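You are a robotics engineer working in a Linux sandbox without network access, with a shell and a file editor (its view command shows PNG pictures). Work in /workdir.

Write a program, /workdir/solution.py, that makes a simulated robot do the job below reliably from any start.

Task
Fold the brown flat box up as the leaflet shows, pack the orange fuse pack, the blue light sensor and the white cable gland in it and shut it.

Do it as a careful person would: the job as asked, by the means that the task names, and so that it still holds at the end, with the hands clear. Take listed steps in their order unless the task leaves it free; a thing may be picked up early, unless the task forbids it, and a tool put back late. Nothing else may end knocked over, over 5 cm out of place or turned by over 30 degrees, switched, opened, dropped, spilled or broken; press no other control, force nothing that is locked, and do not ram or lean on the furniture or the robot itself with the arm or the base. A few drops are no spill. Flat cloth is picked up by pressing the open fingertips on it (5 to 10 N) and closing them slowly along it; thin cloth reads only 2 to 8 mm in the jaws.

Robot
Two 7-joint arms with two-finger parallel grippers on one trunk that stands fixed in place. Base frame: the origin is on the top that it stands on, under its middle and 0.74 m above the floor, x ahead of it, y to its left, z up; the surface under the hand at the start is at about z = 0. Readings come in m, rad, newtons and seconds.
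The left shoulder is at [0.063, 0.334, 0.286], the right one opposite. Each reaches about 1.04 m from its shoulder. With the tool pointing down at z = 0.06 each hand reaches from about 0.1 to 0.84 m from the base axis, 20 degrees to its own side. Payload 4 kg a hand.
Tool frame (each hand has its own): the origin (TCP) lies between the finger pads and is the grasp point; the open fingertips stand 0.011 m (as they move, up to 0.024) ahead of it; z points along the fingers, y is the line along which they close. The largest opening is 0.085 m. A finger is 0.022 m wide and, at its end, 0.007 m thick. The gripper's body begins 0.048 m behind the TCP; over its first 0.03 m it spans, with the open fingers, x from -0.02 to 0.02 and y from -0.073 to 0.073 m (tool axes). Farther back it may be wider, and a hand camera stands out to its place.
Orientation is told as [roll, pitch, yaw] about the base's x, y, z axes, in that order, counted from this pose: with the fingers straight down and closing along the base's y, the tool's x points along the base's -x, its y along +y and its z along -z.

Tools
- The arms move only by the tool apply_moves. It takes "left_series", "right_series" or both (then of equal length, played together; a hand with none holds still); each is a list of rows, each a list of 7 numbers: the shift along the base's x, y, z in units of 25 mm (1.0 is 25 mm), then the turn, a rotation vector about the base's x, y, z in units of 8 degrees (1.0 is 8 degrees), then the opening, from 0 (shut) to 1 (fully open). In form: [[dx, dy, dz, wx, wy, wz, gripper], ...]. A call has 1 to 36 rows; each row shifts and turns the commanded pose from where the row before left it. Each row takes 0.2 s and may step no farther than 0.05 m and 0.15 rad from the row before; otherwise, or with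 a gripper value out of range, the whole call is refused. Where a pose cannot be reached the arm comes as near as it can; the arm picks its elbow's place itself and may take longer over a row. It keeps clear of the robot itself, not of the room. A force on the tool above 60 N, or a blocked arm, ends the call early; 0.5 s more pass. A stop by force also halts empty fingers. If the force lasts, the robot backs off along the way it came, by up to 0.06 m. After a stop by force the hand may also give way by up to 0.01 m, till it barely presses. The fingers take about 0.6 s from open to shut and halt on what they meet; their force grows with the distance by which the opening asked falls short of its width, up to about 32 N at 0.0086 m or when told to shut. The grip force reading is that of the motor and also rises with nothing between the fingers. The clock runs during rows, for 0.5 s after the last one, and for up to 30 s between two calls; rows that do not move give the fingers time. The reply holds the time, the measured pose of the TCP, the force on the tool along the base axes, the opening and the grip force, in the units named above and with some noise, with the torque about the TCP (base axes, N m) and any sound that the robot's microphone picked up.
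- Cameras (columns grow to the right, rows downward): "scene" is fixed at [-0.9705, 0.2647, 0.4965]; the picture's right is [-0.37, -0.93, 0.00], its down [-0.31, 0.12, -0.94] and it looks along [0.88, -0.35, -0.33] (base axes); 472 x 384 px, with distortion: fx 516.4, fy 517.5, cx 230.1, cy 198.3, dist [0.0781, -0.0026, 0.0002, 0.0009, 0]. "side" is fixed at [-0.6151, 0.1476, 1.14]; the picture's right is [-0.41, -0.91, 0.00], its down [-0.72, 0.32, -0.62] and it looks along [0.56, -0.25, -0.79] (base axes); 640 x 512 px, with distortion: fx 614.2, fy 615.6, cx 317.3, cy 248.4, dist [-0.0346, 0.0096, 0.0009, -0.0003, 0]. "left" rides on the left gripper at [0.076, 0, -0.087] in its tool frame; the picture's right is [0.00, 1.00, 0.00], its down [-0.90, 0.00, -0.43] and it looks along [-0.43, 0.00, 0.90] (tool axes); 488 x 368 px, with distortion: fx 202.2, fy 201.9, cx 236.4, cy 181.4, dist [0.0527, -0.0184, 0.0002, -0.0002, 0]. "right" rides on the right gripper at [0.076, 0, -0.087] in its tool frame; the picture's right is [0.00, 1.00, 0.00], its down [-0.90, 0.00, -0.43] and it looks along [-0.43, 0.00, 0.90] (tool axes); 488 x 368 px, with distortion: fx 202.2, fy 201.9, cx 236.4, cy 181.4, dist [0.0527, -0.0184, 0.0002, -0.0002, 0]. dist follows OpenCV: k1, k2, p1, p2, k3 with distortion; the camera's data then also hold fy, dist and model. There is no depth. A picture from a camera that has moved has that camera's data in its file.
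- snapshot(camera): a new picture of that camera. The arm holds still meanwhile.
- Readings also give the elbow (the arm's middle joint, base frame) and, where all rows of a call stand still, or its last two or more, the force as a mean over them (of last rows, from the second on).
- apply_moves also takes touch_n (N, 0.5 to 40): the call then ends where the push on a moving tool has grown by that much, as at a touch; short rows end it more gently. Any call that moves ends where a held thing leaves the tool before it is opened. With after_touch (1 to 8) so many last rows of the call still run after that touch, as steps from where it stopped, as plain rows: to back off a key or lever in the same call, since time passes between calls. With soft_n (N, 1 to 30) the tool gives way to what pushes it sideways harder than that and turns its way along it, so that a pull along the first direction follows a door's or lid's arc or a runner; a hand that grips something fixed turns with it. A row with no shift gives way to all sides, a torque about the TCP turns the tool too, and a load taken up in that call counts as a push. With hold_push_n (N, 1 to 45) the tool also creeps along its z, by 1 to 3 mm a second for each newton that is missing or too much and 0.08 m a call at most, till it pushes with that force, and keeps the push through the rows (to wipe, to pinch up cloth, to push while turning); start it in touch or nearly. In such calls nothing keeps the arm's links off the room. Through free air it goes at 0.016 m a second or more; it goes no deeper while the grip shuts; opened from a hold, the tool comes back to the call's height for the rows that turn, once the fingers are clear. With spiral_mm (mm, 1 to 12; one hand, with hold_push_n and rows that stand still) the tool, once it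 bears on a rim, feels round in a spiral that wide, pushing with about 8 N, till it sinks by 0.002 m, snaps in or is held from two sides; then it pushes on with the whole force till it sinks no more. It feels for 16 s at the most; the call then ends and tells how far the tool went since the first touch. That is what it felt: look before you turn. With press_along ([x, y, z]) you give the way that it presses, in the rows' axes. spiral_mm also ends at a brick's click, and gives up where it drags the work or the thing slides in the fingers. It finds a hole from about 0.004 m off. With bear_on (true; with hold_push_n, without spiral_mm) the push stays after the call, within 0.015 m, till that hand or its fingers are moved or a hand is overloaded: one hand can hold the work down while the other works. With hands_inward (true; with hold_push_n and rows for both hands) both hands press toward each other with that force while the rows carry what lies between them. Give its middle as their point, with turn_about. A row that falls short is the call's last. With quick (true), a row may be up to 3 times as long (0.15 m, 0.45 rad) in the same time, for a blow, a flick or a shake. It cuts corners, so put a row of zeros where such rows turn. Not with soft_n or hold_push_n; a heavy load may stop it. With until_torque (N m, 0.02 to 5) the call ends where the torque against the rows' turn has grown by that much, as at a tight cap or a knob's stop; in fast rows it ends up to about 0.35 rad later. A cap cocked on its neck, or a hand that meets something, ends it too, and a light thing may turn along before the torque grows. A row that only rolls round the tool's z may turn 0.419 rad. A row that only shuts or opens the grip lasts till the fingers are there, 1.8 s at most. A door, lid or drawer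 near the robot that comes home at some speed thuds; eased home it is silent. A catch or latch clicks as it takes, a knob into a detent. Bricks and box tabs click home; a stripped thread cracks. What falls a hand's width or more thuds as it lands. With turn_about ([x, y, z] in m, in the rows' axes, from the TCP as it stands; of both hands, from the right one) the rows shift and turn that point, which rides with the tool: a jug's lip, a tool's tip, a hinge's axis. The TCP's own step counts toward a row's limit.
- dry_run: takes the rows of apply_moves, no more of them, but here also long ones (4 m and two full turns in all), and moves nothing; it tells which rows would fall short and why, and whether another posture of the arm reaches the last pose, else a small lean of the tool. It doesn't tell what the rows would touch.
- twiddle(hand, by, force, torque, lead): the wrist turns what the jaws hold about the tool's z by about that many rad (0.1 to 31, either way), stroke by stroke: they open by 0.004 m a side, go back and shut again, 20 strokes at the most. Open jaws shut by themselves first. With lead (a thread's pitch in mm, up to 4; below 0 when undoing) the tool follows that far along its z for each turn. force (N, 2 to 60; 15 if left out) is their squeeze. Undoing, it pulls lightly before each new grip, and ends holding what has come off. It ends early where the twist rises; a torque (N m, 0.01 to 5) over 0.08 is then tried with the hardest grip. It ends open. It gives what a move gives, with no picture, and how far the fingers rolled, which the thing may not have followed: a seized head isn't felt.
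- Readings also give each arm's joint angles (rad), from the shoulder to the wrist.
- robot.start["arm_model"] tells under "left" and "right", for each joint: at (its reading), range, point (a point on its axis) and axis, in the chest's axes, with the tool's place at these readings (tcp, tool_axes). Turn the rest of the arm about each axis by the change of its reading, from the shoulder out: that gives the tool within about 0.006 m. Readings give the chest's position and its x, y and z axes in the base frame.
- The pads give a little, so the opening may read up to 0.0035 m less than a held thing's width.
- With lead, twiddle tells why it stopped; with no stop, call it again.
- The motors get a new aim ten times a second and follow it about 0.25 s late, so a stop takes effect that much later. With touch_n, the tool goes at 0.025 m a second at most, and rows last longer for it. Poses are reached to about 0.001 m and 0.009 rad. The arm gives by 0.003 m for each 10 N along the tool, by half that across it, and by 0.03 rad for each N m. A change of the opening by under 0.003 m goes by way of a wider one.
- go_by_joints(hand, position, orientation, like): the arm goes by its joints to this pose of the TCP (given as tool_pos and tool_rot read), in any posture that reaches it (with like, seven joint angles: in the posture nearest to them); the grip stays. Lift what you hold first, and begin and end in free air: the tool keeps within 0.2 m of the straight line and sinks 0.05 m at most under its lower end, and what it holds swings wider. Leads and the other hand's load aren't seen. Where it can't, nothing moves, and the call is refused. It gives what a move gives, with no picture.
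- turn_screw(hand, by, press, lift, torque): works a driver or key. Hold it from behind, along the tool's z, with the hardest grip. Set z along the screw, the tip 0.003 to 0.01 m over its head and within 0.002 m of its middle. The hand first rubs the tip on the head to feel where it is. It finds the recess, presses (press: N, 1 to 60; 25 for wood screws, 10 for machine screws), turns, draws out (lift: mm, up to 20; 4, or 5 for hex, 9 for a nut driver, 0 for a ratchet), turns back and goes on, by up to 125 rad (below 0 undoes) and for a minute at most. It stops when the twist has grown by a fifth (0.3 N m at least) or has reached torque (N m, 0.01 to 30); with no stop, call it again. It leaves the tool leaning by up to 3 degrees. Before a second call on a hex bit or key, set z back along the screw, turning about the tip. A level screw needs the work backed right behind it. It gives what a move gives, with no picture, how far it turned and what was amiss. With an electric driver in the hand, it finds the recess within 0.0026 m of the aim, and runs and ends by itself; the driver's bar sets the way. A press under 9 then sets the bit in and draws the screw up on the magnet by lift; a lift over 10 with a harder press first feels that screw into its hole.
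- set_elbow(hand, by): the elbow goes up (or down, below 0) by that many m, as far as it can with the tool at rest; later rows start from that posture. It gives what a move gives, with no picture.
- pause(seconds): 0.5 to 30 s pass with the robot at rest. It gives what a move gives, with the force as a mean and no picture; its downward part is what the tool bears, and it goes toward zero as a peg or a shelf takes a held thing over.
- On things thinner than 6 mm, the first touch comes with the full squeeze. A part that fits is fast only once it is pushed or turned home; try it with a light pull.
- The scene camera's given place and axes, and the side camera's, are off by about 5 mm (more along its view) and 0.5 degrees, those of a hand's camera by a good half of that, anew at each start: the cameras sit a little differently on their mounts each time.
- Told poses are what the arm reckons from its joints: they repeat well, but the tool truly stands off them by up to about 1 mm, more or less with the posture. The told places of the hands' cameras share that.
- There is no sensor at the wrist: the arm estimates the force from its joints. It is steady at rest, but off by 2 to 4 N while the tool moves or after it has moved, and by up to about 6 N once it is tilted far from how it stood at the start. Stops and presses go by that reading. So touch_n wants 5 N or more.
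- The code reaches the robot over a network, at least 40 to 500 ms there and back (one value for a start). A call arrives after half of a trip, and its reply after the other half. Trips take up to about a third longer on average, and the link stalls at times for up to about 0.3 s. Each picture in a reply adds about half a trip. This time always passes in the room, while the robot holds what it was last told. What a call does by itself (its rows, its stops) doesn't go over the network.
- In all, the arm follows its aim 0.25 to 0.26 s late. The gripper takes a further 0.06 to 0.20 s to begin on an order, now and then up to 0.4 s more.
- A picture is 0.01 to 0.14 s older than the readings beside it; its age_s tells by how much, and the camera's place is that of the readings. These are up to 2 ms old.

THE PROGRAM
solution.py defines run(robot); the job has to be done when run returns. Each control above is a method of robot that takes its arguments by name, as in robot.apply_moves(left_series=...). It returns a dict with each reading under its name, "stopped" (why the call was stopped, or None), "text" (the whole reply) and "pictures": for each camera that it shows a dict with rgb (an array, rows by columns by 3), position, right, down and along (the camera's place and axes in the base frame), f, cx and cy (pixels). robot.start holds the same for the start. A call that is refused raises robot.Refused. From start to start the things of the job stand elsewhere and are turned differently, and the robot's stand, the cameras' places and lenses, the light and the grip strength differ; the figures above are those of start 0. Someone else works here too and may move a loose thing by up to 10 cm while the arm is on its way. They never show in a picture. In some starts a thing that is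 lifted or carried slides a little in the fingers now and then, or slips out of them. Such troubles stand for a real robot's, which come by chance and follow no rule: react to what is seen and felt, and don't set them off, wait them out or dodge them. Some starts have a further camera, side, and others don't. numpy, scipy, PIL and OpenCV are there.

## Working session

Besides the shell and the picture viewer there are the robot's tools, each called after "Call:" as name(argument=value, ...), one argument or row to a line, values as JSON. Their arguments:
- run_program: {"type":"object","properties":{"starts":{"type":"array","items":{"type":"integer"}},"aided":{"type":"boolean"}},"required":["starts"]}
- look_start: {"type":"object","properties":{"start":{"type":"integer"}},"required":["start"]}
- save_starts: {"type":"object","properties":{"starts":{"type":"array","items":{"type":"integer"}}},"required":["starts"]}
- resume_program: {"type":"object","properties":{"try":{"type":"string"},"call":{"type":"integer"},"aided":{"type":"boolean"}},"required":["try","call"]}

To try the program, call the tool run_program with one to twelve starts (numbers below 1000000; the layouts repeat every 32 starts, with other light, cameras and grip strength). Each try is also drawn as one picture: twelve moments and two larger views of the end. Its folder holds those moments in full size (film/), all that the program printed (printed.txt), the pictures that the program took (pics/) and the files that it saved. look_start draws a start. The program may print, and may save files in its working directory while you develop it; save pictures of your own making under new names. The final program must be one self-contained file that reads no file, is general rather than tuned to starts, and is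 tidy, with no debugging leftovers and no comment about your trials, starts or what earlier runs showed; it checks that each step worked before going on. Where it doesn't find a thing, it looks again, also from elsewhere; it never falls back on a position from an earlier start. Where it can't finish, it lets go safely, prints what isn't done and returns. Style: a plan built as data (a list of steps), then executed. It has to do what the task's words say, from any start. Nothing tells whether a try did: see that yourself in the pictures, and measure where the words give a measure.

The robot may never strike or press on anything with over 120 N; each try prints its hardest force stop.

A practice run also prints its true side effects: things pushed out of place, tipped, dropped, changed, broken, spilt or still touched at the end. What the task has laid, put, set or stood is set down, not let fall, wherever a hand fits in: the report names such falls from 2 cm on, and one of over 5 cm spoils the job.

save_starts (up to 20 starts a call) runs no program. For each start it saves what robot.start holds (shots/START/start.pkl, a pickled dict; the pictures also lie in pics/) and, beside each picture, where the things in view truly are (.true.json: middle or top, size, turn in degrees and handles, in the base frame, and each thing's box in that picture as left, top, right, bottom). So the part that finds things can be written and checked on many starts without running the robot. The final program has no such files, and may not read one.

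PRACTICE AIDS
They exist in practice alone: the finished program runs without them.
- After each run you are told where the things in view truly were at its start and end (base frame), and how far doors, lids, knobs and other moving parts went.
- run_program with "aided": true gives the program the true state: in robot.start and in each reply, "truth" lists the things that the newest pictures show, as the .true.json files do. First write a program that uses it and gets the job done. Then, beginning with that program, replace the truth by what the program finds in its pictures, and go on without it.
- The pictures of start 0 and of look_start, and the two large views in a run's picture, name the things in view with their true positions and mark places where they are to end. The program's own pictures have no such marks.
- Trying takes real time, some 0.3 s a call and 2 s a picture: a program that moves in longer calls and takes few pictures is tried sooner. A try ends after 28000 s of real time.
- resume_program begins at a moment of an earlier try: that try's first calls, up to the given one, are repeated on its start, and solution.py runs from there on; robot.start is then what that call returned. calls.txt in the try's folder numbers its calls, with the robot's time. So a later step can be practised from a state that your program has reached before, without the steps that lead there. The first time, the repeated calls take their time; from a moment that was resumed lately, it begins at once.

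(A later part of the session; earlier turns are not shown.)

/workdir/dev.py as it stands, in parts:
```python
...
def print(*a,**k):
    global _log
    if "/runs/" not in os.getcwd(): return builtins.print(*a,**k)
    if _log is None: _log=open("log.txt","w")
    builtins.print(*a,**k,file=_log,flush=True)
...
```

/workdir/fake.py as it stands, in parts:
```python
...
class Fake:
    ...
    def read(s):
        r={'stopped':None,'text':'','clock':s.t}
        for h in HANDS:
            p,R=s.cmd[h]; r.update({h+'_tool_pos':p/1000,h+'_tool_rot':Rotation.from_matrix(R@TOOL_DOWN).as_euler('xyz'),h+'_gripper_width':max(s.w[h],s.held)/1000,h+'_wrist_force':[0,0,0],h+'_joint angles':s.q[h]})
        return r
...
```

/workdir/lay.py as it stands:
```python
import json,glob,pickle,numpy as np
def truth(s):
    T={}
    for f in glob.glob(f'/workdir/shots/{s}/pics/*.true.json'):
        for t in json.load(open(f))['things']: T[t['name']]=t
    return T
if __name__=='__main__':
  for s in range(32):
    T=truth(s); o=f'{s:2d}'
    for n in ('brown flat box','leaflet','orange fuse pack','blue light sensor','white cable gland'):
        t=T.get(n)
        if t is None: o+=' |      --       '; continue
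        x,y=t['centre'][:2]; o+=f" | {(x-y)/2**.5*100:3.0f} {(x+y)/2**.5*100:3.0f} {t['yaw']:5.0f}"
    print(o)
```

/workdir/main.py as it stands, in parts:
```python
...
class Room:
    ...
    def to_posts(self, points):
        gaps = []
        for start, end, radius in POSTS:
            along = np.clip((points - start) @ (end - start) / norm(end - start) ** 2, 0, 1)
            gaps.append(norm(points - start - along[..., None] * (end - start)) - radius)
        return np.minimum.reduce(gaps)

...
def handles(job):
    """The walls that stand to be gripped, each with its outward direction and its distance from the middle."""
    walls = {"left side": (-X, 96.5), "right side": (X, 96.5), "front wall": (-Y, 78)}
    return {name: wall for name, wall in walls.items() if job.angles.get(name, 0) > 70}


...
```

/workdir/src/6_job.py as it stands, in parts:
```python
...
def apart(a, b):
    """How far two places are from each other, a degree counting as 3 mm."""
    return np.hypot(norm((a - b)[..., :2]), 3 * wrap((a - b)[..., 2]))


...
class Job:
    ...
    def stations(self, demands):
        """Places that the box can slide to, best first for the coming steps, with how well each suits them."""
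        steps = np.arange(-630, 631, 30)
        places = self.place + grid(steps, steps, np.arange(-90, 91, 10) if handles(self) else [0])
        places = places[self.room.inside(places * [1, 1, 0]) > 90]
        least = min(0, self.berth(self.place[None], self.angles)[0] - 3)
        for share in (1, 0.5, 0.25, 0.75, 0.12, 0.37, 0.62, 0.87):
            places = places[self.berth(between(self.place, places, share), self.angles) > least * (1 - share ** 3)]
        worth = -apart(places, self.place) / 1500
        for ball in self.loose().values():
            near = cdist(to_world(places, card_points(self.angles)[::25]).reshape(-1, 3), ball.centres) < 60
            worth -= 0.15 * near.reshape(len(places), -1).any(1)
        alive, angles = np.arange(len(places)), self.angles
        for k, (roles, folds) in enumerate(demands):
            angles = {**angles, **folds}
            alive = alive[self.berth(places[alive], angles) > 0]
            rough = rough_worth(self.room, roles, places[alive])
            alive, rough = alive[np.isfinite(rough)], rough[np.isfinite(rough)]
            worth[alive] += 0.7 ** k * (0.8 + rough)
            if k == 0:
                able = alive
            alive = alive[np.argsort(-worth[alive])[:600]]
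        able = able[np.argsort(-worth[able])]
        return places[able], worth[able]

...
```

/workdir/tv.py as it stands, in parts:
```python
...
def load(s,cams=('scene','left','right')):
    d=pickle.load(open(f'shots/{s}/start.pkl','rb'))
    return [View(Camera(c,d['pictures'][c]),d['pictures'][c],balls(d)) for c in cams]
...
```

```bash
cd /workdir && cat src/8_plan.py devjob.py fake.py build; cat mkrooms.py
```

```text
# ---------------------------------------------------------------- the plan

class Step(NamedTuple):
    """What to do and the hands' roles in it; it either folds hinges to (least, usual, most) degrees or packs a part."""
    name: str
    roles: Callable
    act: Callable
    folds: dict = {}
    part: str = ""

    def demand(self, job):
        return self.roles(job), {name: angles[1] for name, angles in self.folds.items()}

    def done(self, job):
        return job.lies_in_box(self.part) if self.part else job.check(self.folds)


PLAN = [
    Step("fold the sides up", lambda job: edge_roles(96.5, 0, 51.5, ()),
         partial(fold_pair, panel="side", width=51.5, newtons=27, angle=153),
         {"left side": (74, 87, 115), "right side": (74, 87, 115)}),
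    *[Step(f"turn the {side} {end} ear in", lambda job, key=(side, end): ear_roles(*key), fold_ear,
           {f"{side} {end} ear": (66, 84, 120)}) for end in ("back", "front") for side in SIDES],
    Step("crease the front wall", lambda job: front_roles(False), curl_front,
         {"front wall": (-10, 17, 60), "wall top": (45, 65, 110)}),
    Step("roll the inner wall in and lock its tabs", lambda job: front_roles(True), lock_front,
         {"front wall": (76, 90, 110), "wall top": (50, 90, 130), "inner wall": (50, 90, 130)}),
    Step("fold the lid's wings", lambda job: edge_roles(92.2, 215, 43.8, frozen(TRAY)),
         partial(fold_pair, panel="wing", width=43.8, newtons=25, angle=168),
         {"left wing": (82, 98, 135), "right wing": (82, 98, 135)}),
    Step("fold the lid's flap", lambda job: flap_roles(), fold_flap, {"flap": (44, 60, 115)}),
    Step("fold the back wall up", lambda job: back_wall_roles(), fold_back_wall, {"back wall": (24, 37, 90)}),
    *[Step(f"pack the {name}", partial(packing_roles, name=name), partial(pack, name=name), part=name) for name in PARTS],
    Step("shut the lid", lambda job: shutting_roles(), shut_lid, {"back wall": (78, 89, 105), "lid": (85, 93, 110)}),
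]


def carry_out(job, steps):
    """Does the first of the steps and checks it, with up to five attempts; tells whether it worked."""
    step = steps[0]
    for attempt in range(5):
        try:
            try:
                demands = [coming.demand(job) for coming in steps[:6]]
                job.settle(demands, move_anyway=attempt >= 2)
                step.act(job, demands[0][0])
            except Trouble as trouble:
                print(f"{step.name}: {trouble}")
                job.arms.withdraw()
            if step.done(job):
                return True
            print(f"{step.name}: not yet as it should be")
        except Trouble as trouble:
            print(f"{step.name}, while checking: {trouble}")
            job.arms.withdraw()
    return False


def run(robot):
    job, steps = Job(robot), list(PLAN)
    try:
        job.survey()
        while steps and carry_out(job, steps):
            print("done:", steps.pop(0).name)
    except Trouble as trouble:
        print(trouble)
    job.arms.withdraw()
    if steps:
        print("not done:", "; ".join(step.name for step in steps))
import sys,os,time,pickle,glob,builtins,traceback,shutil
import main; from main import *
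np.set_printoptions(precision=1,suppress=True,linewidth=250)
ST=np.array([[1,-1],[1,1]])/2**.5
def st(p): return np.r_[ST@p[:2],wrap(p[2])].round()
def pl(t): return np.array([1000*t['centre'][0],1000*t['centre'][1],t['yaw']])
def df(a,b): e=a-b; e[2]=wrap(e[2]); return e
ALIAS={'lid flap':'flap','left lid wing':'left wing','right lid wing':'right wing','':'box'}
SHORT={n:''.join(w[0] for w in n.split()) if ' ' in n else n for n in PANELS}
LOG=None
def log(*a):
    global LOG
    if LOG is None: LOG=open('log.txt','w')
    builtins.print(*a,file=LOG,flush=True)
class Tap:
    """passes calls on, logs them, keeps the truth"""
    def __init__(s,r):
        s.r=r; s.start=r.start; s.Refused=r.Refused; s.n=0; s.T={}; s.fresh=set(); s.job=None; s.was={}; s.note(r.start); s.clock=0
    def note(s,o):
        t=o.get('truth') or []
        if isinstance(t,dict): t=t.get('things',t)
        s.fresh=set()
        for x in t:
            n=x['name'].replace('brown flat box','').strip(); n=ALIAS.get(n,n); s.T[n]=x; s.fresh.add(n)
    def angles(s): return {n:s.T[n]['now'] for n in PANELS if n in s.T and 'now' in s.T[n]}
    def __getattr__(s,name):
        def f(**k):
            s.n+=1
            try: o=getattr(s.r,name)(**k)
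            except s.Refused as e: log(f'   #{s.n} {name} REFUSED',e); raise
            s.note(o); j=s.job; s.clock=o.get('clock',s.clock)
            line=f'   #{s.n} t{s.clock:.0f} {name[:5]} '+k.get('camera','')
            box=pl(s.T['box']) if 'box' in s.T else j.place if j.place is not None else ORIGIN
            if name!='snapshot':
                j.arms.readings=o
                for h in HANDS:
                    F=spin(-box[2])@j.arms.force(h)
                    if h+'_series' in k or k.get('hand')==h: line+=f" {h[0]}{to_local(box,tip_of(j.arms.pose(h)))} w{j.arms.pose(h).opening:.0f} F{F.round()}"
                    elif norm(F)>8: line+=f' ({h[0]}F{F.round()})'
                odd=[l for l in o['text'].split('\n') if not l.startswith(('left_','right_','chest','clock','stops so far')) and 'joints allow' not in l]
                if odd: line+=' !! '+' | '.join(odd)[:230]
            now=s.angles()
            if 'box' in s.T: now.update(X=box[0],Y=box[1],yaw=box[2],tilt=s.T['box']['tilt'])
            for n,a in now.items():
                if abs(a-s.was.get(n,0))>1.5: line+=f' {SHORT.get(n,n)}={a:.0f}'; s.was[n]=a
            log(line); return o
        return f
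ROOMS=pickle.load(open('/workdir/rooms.pkl','rb'))
MH=main.measure_hinges
class DevJob(Job):
    cheat=()
    def view(s,name,picture=None):
        n=0 if picture else s.robot.n+1
        picture=picture or s.robot.snapshot(camera=name)['pictures'][name]
        r=s.arms.readings
        s.record.append(dict(call=n,name=name,picture={k:v for k,v in picture.items() if k!='rgb'},readings={k:v for k,v in r.items() if k not in('pictures','truth','text')},
            carrying=s.arms.carrying,truth=dict(s.robot.T),fresh=s.robot.fresh,angles=dict(s.angles),place=s.place,step=s.step,why=sys._getframe(1).f_code.co_name+'<'+sys._getframe(2).f_code.co_name+'<'+sys._getframe(3).f_code.co_name+'<'+sys._getframe(4).f_code.co_name))
        pickle.dump(s.record,open('views.pkl','wb'))
        return super().view(name,picture)
    def note_furniture(s,views):
        super().note_furniture(views); R=ROOMS[s.layout]
        log('  leaflet err',None if s.room.leaflet is None else df(s.room.leaflet,R['leaflet']),'bench err',None if s.room.bench is None else df(s.room.bench,R['bench']))
    def note_parts(s,views,names,within=np.inf):
        was=dict(s.parts); seen=super().note_parts(views,names,within); T=s.robot.T
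        for n in seen:
            if s.parts[n] is was.get(n): continue
            if n in T: e=df(s.parts[n],pl(T[n])); e[2]=wrap(2*e[2])/2; log('  part',n,'err',e,'doubt',round(seen[n],1))
            else: log('  part',n,s.parts[n],'moved',None if n not in was else round(norm((was[n]-s.parts[n])[:2])),'doubt',round(seen[n],1))
        return seen
    def survey(s):
        super().survey()
        log('  survey err',df(s.place,ROOMS[s.layout]['box']),'mounts',{n:c.mount for n,c in s.cameras.items()})
    def believe(s,fit):
        was=s.place; ok=super().believe(fit)
        log(f'  fit {ok} n{fit.found} sh{fit.share:.2f} d{fit.doubt:.1f} moved',df(fit.place,was),*(['err',df(fit.place,pl(s.robot.T['box']))] if 'box' in s.robot.T else []))
        return ok
    def check(s,folds):
        def spy(*a):
            m,lead=MH(*a); t=s.robot.angles(); log('  hinges',{SHORT[n]:(round(float(m[n])),t.get(n)) for n in m},'lead',round(lead)); return m,lead
        main.measure_hinges=spy
        ok=super().check(folds); log('  check',ok)
        return ok
    def bring(s,c,*a):
        log(f'  bring ease {c.ease:.2f} box {st(s.place)}',[(t.hand[0],t.role.styles.index(t.style),round(float(t.cost),2),'z',(t.role.axes[t.role.styles.index(t.style),0,:,2]).round(2).tolist(),'x',(t.role.axes[t.role.styles.index(t.style),0,:,0]).round(1).tolist()) for t in c.trials])
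        super().bring(c,*a)
def go(robot,cheat=('box','parts','room'),resume=None,steps=None):
    shutil.copy('/workdir/main.py','main_copy.py'); os.makedirs('st',exist_ok=True); t0=time.time()
    def say(*a): log('>>',*a); builtins.print(*a)
    main.print=say
    tap=Tap(robot); layout=int(os.getcwd().split('start')[-1].split('_')[0])%32
    if resume:
        S=pickle.load(open(glob.glob(f'/workdir/runs/{resume[0]}*/st/{resume[1]}.pkl')[0],'rb'))
        job=DevJob.__new__(DevJob); job.__dict__.update(S['job']); job.robot=tap; tap.n=resume[1]; tap.T={**S['T'],**tap.T}
        job.arms=Arms.__new__(Arms); job.arms.__dict__.update(S['arms']); job.arms.robot=tap; k=S['k']
    else: job=DevJob(tap); k=0
    tap.job=job; job.cheat=cheat if tap.T else (); job.layout=layout; job.record=[]; job.step='survey'
    try:
        if not resume: job.survey()
        while k<(len(PLAN) if steps is None else steps):
            pickle.dump(dict(job={a:b for a,b in job.__dict__.items() if a not in('robot','arms','record')},arms={a:b for a,b in job.arms.__dict__.items() if a!='robot'},T=tap.T,k=k),open(f'st/{tap.n}.pkl','wb'))
            job.step=PLAN[k].name; log(f'== {k} {job.step} call {tap.n} t{tap.clock:.0f} wall {time.time()-t0:.0f}')
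            if not carry_out(job,PLAN[k:]): say('GAVE UP at',job.step); break
            k+=1
    except Trouble as t: say('TROUBLE',t)
    except Exception: say('CRASH',traceback.format_exc())
    log(f'== end {k} call {tap.n} t{tap.clock:.0f} wall {time.time()-t0:.0f}')
"""kinematic stand-in for the robot: tests the planner on all layouts"""
import sys,time,pickle,traceback
import main; from main import *
from lay import truth
np.set_printoptions(precision=0,suppress=True,linewidth=200)
ST=np.array([[1,-1],[1,1]])/2**.5
def st(p): return np.r_[ST@p[:2],wrap(p[2])]
def pl(t): return np.array([1000*t['centre'][0],1000*t['centre'][1],t['yaw']])
class Fake:
    class Refused(Exception): pass
    def __init__(s,n):
        s.start=pickle.load(open(f'shots/{n}/start.pkl','rb')); s.q={h:np.array(s.start[h+'_joint angles']) for h in HANDS}
        s.w={h:85. for h in HANDS}; s.cmd={h:links(h,s.q[h])[2:4] for h in HANDS}; s.t=0; s.held=0; s.worst={}; s.job=None
        s.start={**s.start,**s.read()}
    def read(s):
        r={'stopped':None,'text':'','clock':s.t}
        for h in HANDS:
            p,R=s.cmd[h]; r.update({h+'_tool_pos':p/1000,h+'_tool_rot':Rotation.from_matrix(R@TOOL_DOWN).as_euler('xyz'),h+'_gripper_width':max(s.w[h],s.held)/1000,h+'_wrist_force':[0,0,0],h+'_joint angles':s.q[h]})
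        return r
    def watch(s,h):
        b=body_balls(h,s.q[h],s.w[h]); o=OTHER[h]
        for k,v in (('joint',100*np.minimum(s.q[h]-JOINT_LOW,JOINT_HIGH-s.q[h]).min()),('room',s.job.room.gap(b)+s.job.room.doubt),('arms',b.gap(body_balls(o,s.q[o],s.w[o])))):
            s.worst[k]=round(min(s.worst.get(k,99),v))
    def apply_moves(s,**k):
        for h in HANDS:
            for row in k.get(h+'_series',[]):
                assert norm(np.array(row[:3]))<=2 and norm(np.array(row[3:6]))*8<=8.59
                p,R=s.cmd[h]; s.cmd[h]=p+25*np.array(row[:3]),cv2.Rodrigues(np.radians(8*np.array(row[3:6])))[0]@R; s.w[h]=85*row[6]
                for _ in range(2): s.q[h]=follow(h,s.q[h],*s.cmd[h],1)
            s.watch(h)
        s.t+=0.8+0.2*len(next(v for v in k.values() if isinstance(v,list))); return s.read()
    def pause(s,seconds): s.t+=seconds+.3; return s.read()
    def go_by_joints(s,hand,position,orientation,like):
        s.t+=1.5+np.abs(s.q[hand]-like).max(); s.q[hand]=np.array(like); s.cmd[hand]=links(hand,s.q[hand])[2:4]; s.watch(hand); return s.read()
Worker.press=lambda s,n:None
ROOMS=pickle.load(open('rooms.pkl','rb'))
class FJob(Job):
    def view(s,*a): return None
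    def glance(s,h): s.robot.t+=.5*len(h); return True
    def note_parts(s,v,names,*a): return {n:1 for n in names}
    def check(s,folds):
        if s.acted: s.angles={**s.angles,**{n:a[1] for n,a in folds.items()}}
        ok,s.acted=s.acted,False; return ok
    acted=False
    def survey(s):
        R=ROOMS[s.n]; s.robot.job=s; s.place=R['box']; s.room.leaflet=R['leaflet']; s.room.bench=R['bench']; s.parts=dict(R['parts']); s.room.doubt=12
    def shift_part(s,name,target,boxed=False):
        s.robot.held=PARTS[name].size[1]; a=s.parts[name]; h=super().shift_part(name,target,boxed); s.robot.held=0; s.arms.readings=s.robot.read()
        if not boxed: s.say('   park',name,st(a),st(s.parts[name]),h); s.count['park']+=1
        return h
    def begin(s,roles,path=()):
        w=super().begin(roles,path); c=s.last
        if len(path): s.count['slide']+=1
        else: s.acted=True
        s.say('   ', 'slide to '+str(st(path[-1])) if len(path) else 'at '+str(st(s.place)),f'ease {c.ease:.2f}',[(t.hand[0],t.role.styles.index(t.style),round(t.cost,2)) for t in c.trials]); 
        if not len(path): s.count['ease']=round(min(s.count['ease'],c.ease),2)
        return w
    def bring(s,c,*a): s.last=c; super().bring(c,*a)
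def trial(n,verbose):
    r=Fake(n); job=FJob(r); job.n=n; job.count=dict(park=0,slide=0,ease=1); job.say=(lambda *a:print(*a,flush=True)) if verbose else lambda *a:None
    main.print=job.say; job.survey(); steps=list(PLAN); t0=time.time()
    while steps:
        job.say(steps[0].name,f't={r.t:.0f} cpu={time.time()-t0:.0f}')
        if not carry_out(job,steps): break
        steps.pop(0)
    print(n,'OK' if not steps else 'FAIL '+steps[0].name,job.count,r.worst,f't={r.t:.0f} cpu={time.time()-t0:.0f}',flush=True)
if __name__=='__main__':
    v=sys.argv[1]=='-v'
    for n in sys.argv[1+v:]:
        try: trial(int(n),v)
        except Exception: print(n,'CRASH',traceback.format_exc())
#!/bin/bash
cd /workdir; cat src/[0-9]*.py > main.py
import pickle
from main import *
from lay import truth
def pl(t): return np.array([1000*t['centre'][0],1000*t['centre'][1],t['yaw']])
R={}
for s in range(32):
    T=truth(s); d=pickle.load(open(f'shots/{s}/start.pkl','rb'))
    class Rb: start=d
    j=Job(Rb); V=[j.view(c,d['pictures'][c]) for c in d['pictures']]
    box=pl(T['brown flat box']); l=pl(T['leaflet']) if 'leaflet' in T else find_leaflet(V,box)
    for v in V: v.ignore_leaflet(l)
    be=find_bench(V,l,np.vstack([to_world(l,LEAFLET),*SHOULDER.values(),box]))
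    R[s]=dict(box=box,leaflet=l,bench=be,parts={n:pl(T[n]) for n in PARTS if n in T})
    print(s,l.round(),(-to_local(be,np.zeros(3))[:2]).round(),be[2].round(1),len(R[s]['parts']))
pickle.dump(R,open('rooms.pkl','wb'))
```

```bash
cd /workdir && ./build && cat solution.py && (timeout 280 python fake.py -v 20 > /tmp/f20.txt 2>&1 & timeout 280 python fake.py -v 13 > /tmp/f13.txt 2>&1; wait); head -50 /tmp/f20.txt; head -40 /tmp/f13.txt; python - <<'E'
import pickle,numpy as np
ST=np.array([[1,-1],[1,1]])/2**.5
R=pickle.load(open('/workdir/rooms.pkl','rb'))
for s,r in R.items():
    f=lambda p:np.r_[ST@p[:2],p[2]].round().astype(int).tolist()
    print(s,'box',f(r['box']),'leaf',f(r['leaflet']),'bench',f(r['bench']))
E
```

```text
import sys; sys.path.insert(0,'/workdir')
from devjob import go
def run(robot): go(robot)
fold the sides up t=0 cpu=0
   park white cable gland [692.  -4. -65.] [864. 142. -65.] right
    slide to [ 143. -113.   18.] ease 1.00 [('l', 153, np.float64(0.01))]
    slide to [ 143. -113.   18.] ease 0.76 [('l', 14, np.float64(0.2))]
    slide to [ 143. -113.   18.] ease 0.77 [('l', 14, np.float64(0.2))]
    slide to [ 143. -113.   18.] ease 0.82 [('l', 5, np.float64(0.16))]
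fold the sides up: the arms find no way to the work
fold the sides up: not yet as it should be
fold the sides up: the arms find no way to the work
fold the sides up: not yet as it should be
   park orange fuse pack [ 779.  -59. -147.] [ 980.  -32. -147.] right
    slide to [525. -71.  18.] ease 0.67 [('l', 5, np.float64(0.14))]
    slide to [525. -71.  18.] ease 0.74 [('l', 14, np.float64(0.16))]
    slide to [525. -71.  18.] ease 1.00 [('l', 199, np.float64(0.15))]
    slide to [525. -71.  18.] ease 1.00 [('l', 198, np.float64(0.02))]
    at [515. -72.  18.] ease 0.56 [('r', 8, np.float64(0.2)), ('l', 8, np.float64(0.21))]
turn the left back ear in t=253 cpu=17
    slide to [536. -93.  58.] ease 1.00 [('r', 17, np.float64(0.1))]
    at [536. -93.  58.] ease 0.96 [('l', 12, np.float64(0.18)), ('r', 9, np.float64(0.27))]
turn the right back ear in t=305 cpu=25
    at [536. -93.  58.] ease 1.00 [('r', 66, np.float64(0.08)), ('l', 2, np.float64(0.05))]
turn the left front ear in t=334 cpu=25
    at [536. -93.  58.] ease 1.00 [('l', 12, np.float64(0.12)), ('r', 5, np.float64(0.05))]
turn the right front ear in t=363 cpu=26
    at [536. -93.  58.] ease 1.00 [('l', 22, np.float64(0.26)), ('r', 3, np.float64(0.1))]
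crease the front wall t=395 cpu=26
    at [536. -93.  58.] ease 0.42 [('l', 19, np.float64(0.12)), ('r', 9, np.float64(0.25))]
roll the inner wall in and lock its tabs t=451 cpu=27
    at [536. -93.  58.] ease 1.00 [('l', 12, np.float64(0.13)), ('r', 5, np.float64(0.04))]
fold the lid's wings t=499 cpu=28
    slide to [684. -29.  48.] ease 1.00 [('r', 25, np.float64(0.0))]
    at [684. -29.  48.] ease 1.00 [('r', 8, np.float64(0.18)), ('l', 8, np.float64(0.26))]
fold the lid's flap t=576 cpu=35
    at [684. -29.  48.] ease 1.00 [('r', 86, np.float64(0.13)), ('l', 6, np.float64(0.15))]
fold the back wall up t=621 cpu=37
    at [684. -29.  48.] ease 1.00 [('r', 11, np.float64(0.24))]
pack the orange fuse pack t=651 cpu=39
pack the blue light sensor t=674 cpu=40
pack the white cable gland t=696 cpu=42
shut the lid t=718 cpu=43
    slide to [536.  -8.  38.] ease 1.00 [('r', 20, np.float64(0.03))]
    at [536.  -8.  38.] ease 1.00 [('l', 5, np.float64(0.1)), ('r', 0, np.float64(0.03))]
20 OK {'park': 2, 'slide': 11, 'ease': np.float64(0.42)} {'joint': 15, 'room': 29, 'arms': 18} t=784 cpu=47
fold the sides up t=0 cpu=0
    slide to [-224. -142.   44.] ease 1.00 [('l', 36, np.float64(0.02))]
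    slide to [-224. -142.   44.] ease 0.75 [('l', 82, np.float64(0.12))]
    slide to [-224. -142.   44.] ease 0.02 [('l', 59, np.float64(0.26))]
fold the sides up: the arms find no way to the work
fold the sides up: not yet as it should be
fold the sides up: the arms find no way to the work
fold the sides up: not yet as it should be
fold the sides up: the arms find no way to the work
fold the sides up: not yet as it should be
fold the sides up: the arms find no way to the work
fold the sides up: not yet as it should be
fold the sides up: the arms find no way to the work
fold the sides up: not yet as it should be
13 FAIL fold the sides up {'park': 0, 'slide': 3, 'ease': 1} {'joint': 11, 'room': 27, 'arms': 31} t=114 cpu=40
0 box [202, 7, 80] leaf [208, 344, -47] bench [270, 107, -46]
1 box [441, -134, 42] leaf [517, 310, -40] bench [396, 100, -44]
2 box [473, -54, 41] leaf [325, 256, -38] bench [402, 106, -44]
3 box [426, 26, 70] leaf [328, 310, -32] bench [300, 115, -44]
4 box [486, -78, 79] leaf [403, 290, -62] bench [396, 106, -45]
5 box [-103, 117, 8] leaf [13, 450, -89] bench [3, 289, -90]
6 box [463, -69, 56] leaf [530, 274, -55] bench [391, 104, -44]
7 box [441, -98, 59] leaf [406, 219, -50] bench [407, 108, -45]
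8 box [216, 13, -178] leaf [-1, -320, -281] bench [121, -205, -270]
9 box [344, -27, 44] leaf [298, 261, -54] bench [300, 107, -45]
10 box [470, -71, 72] leaf [291, 221, -39] bench [401, 94, -46]
11 box [445, -104, 28] leaf [278, 235, -25] bench [432, 112, -45]
12 box [477, -51, 25] leaf [412, 301, -39] bench [394, 105, -45]
13 box [285, -15, 44] leaf [144, 260, -38] bench [195, 104, -46]
14 box [508, -48, 43] leaf [443, 279, -39] bench [394, 111, -45]
15 box [454, -54, 57] leaf [387, 275, -35] bench [390, 109, -45]
16 box [559, -53, 69] leaf [437, 262, -36] bench [400, 100, -45]
17 box [448, -57, 64] leaf [461, 307, -45] bench [391, 109, -45]
18 box [467, -72, 70] leaf [439, 313, -43] bench [400, 111, -45]
19 box [376, -20, 43] leaf [225, 276, -26] bench [304, 115, -46]
20 box [482, -71, 18] leaf [416, 286, -59] bench [400, 113, -45]
21 box [141, 120, -177] leaf [-129, -151, 88] bench [123, -78, 90]
22 box [276, 23, -179] leaf [-63, -264, 87] bench [144, -153, 90]
23 box [498, -45, 59] leaf [317, 235, -47] bench [395, 109, -45]
24 box [447, -47, 24] leaf [486, 286, -56] bench [394, 119, -45]
25 box [537, 14, 49] leaf [530, 275, -44] bench [433, 117, -45]
26 box [450, -83, 24] leaf [477, 326, -49] bench [394, 111, -45]
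27 box [547, -33, 51] leaf [421, 250, -49] bench [387, 103, -44]
28 box [462, -114, 59] leaf [356, 250, -35] bench [393, 109, -44]
29 box [448, -47, 59] leaf [286, 308, -35] bench [295, 107, -44]
30 box [438, -120, 50] leaf [201, 242, -51] bench [304, 112, -44]
31 box [293, 95, 171] leaf [-106, -156, 85] bench [145, -95, 89]
```

```bash
cd /workdir && ls shots/5 shots/5/pics && python - <<'E'
from PIL import Image
import os
ims=[]
for s in (5,13,22,8):
    p=f'shots/{s}/pics/'
    f=[x for x in sorted(os.listdir(p)) if x.endswith('png') and 'side' in x] or [x for x in sorted(os.listdir(p)) if x.endswith('png') and 'scene' in x]
    ims.append(Image.open(p+f[0]).resize((640,512)))
W=Image.new('RGB',(1280,1024))
for i,m in enumerate(ims): W.paste(m,(640*(i%2),512*(i//2)))
W.save('pics/s.png')
E
```

```text
shots/5:
pics
start.pkl

shots/5/pics:
000_left.json
000_left.png
000_left.true.json
000_right.json
000_right.png
000_right.true.json
000_scene.json
000_scene.png
000_scene.true.json
000_side.json
000_side.png
000_side.true.json
```

View /workdir/pics/s.png

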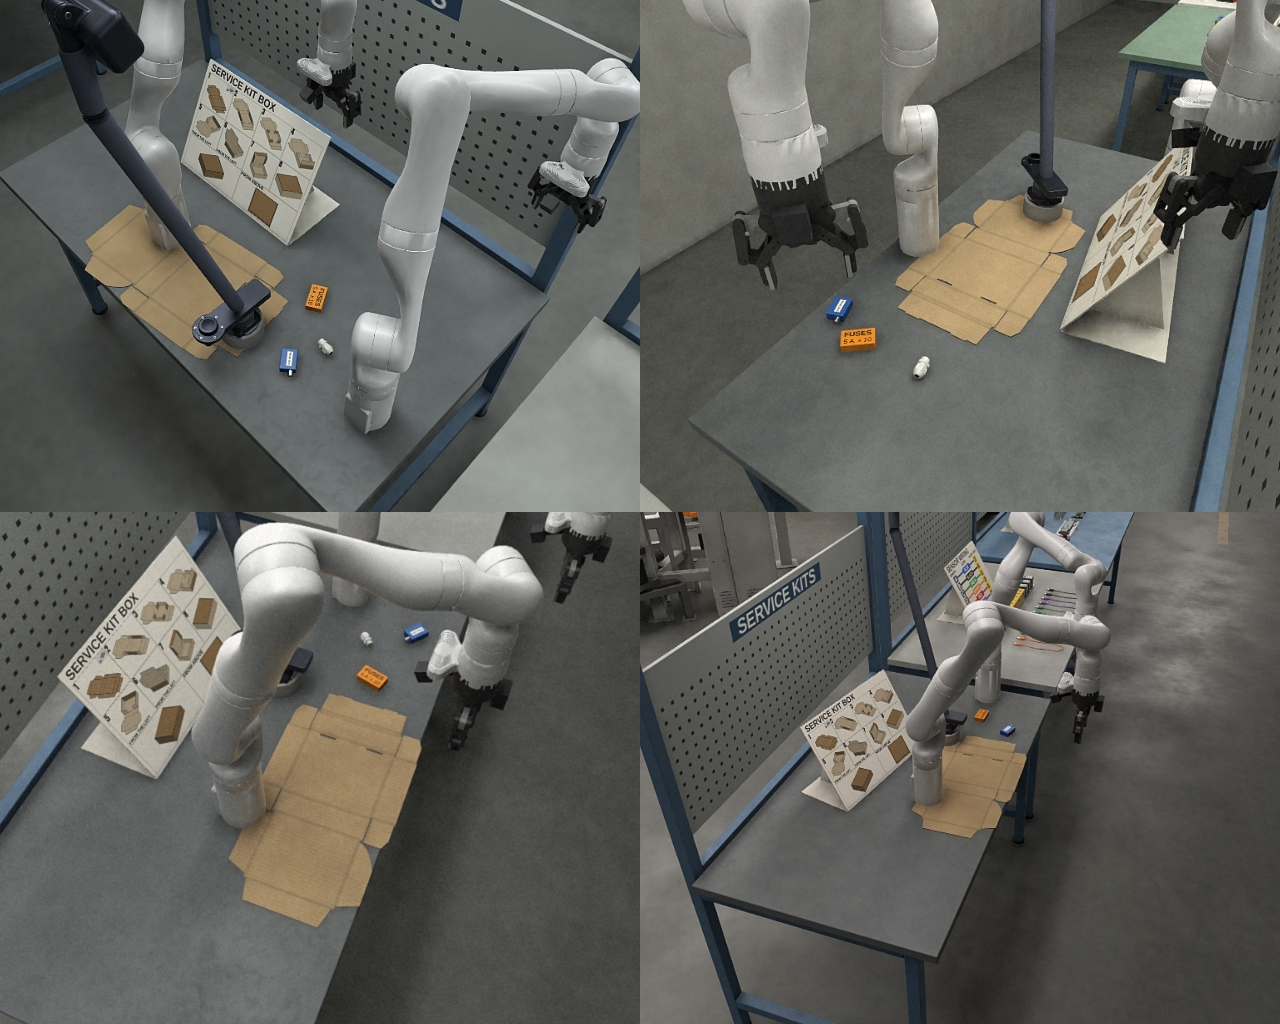

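```bash
cd /workdir && python - <<'E'
p='src/6_job.py'; s=open(p).read()
s=s.replace("""        worth = -apart(places, self.place) / 1500
""","""        cramped = np.maximum(220 - self.room.to_posts(places * [1, 1, 0] + 80 * Z), 0) + np.maximum(100 - places[:, 0], 0)
        worth = -apart(places, self.place) / (1500 if handles(self) else 500) - cramped / 200
""")
s=s.replace("""        for k, (roles, folds) in enumerate(demands):
            angles = {**angles, **folds}""","""        for k, (roles, folds) in enumerate(demands if handles(self) else demands[:1]):
            angles = {**angles, **folds}""")
open(p,'w').write(s)
E
./build; python - <<'E'
import pickle,numpy as np
R=pickle.load(open('/workdir/rooms.pkl','rb'))
print(R[8]['parts'],R[22]['parts'],R[8]['box'],R[22]['box'])
R[8]['parts'].setdefault('white cable gland',np.array([20.,170,30]))
pickle.dump(R,open('/workdir/rooms.pkl','wb'))
E
(timeout 560 python fake.py 20 13 5 22 8 21 31 > /tmp/fa.txt 2>&1 & timeout 560 python fake.py 0 9 19 16 11 12 24 26 3 30 > /tmp/fb.txt 2>&1; wait); cat /tmp/fa.txt /tmp/fb.txt | sed 's/np.float64//g'
```

```text
{'orange fuse pack': array([ 80., 179., -92.]), 'blue light sensor': array([202., 117.,  72.])} {'orange fuse pack': array([196.,  80., -15.]), 'blue light sensor': array([ 245.,  247., -128.]), 'white cable gland': array([145., 188., 135.])} [ 162. -143. -178.] [ 212. -179. -179.]
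20 OK {'park': 2, 'slide': 3, 'ease': (0.34)} {'joint': 16, 'room': 22, 'arms': 24} t=648 cpu=29
13 OK {'park': 4, 'slide': 4, 'ease': (0.41)} {'joint': 28, 'room': 26, 'arms': 1} t=708 cpu=45
5 FAIL fold the sides up {'park': 3, 'slide': 3, 'ease': 1} {'joint': 11, 'room': 13, 'arms': 30} t=193 cpu=30
22 OK {'park': 1, 'slide': 4, 'ease': (0.75)} {'joint': 26, 'room': 41, 'arms': 10} t=639 cpu=35
8 FAIL fold the sides up {'park': 3, 'slide': 0, 'ease': 1} {'joint': 10, 'room': 24, 'arms': 31} t=151 cpu=57
21 OK {'park': 1, 'slide': 4, 'ease': (0.43)} {'joint': 11, 'room': 27, 'arms': 5} t=656 cpu=41
31 OK {'park': 2, 'slide': 4, 'ease': (0.8)} {'joint': 22, 'room': 34, 'arms': 9} t=742 cpu=86
0 OK {'park': 3, 'slide': 5, 'ease': (0.78)} {'joint': 24, 'room': 38, 'arms': 30} t=689 cpu=55
9 OK {'park': 3, 'slide': 4, 'ease': (0.32)} {'joint': 17, 'room': 37, 'arms': 23} t=668 cpu=27
19 OK {'park': 3, 'slide': 4, 'ease': (0.33)} {'joint': 29, 'room': 46, 'arms': 19} t=663 cpu=50
16 OK {'park': 1, 'slide': 3, 'ease': (0.94)} {'joint': 23, 'room': -6, 'arms': 29} t=609 cpu=30
11 OK {'park': 3, 'slide': 4, 'ease': (0.44)} {'joint': 16, 'room': 43, 'arms': 18} t=665 cpu=43
12 OK {'park': 4, 'slide': 3, 'ease': (0.3)} {'joint': 13, 'room': 27, 'arms': 33} t=674 cpu=44
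24 OK {'park': 3, 'slide': 4, 'ease': (0.8)} {'joint': 15, 'room': 28, 'arms': 24} t=695 cpu=38
26 OK {'park': 0, 'slide': 2, 'ease': (0.34)} {'joint': 29, 'room': 28, 'arms': 28} t=555 cpu=29
3 OK {'park': 3, 'slide': 2, 'ease': (0.3)} {'joint': 9, 'room': 29, 'arms': 9} t=660 cpu=80
30 OK {'park': 3, 'slide': 3, 'ease': (0.5)} {'joint': 22, 'room': 37, 'arms': 23} t=652 cpu=28
```

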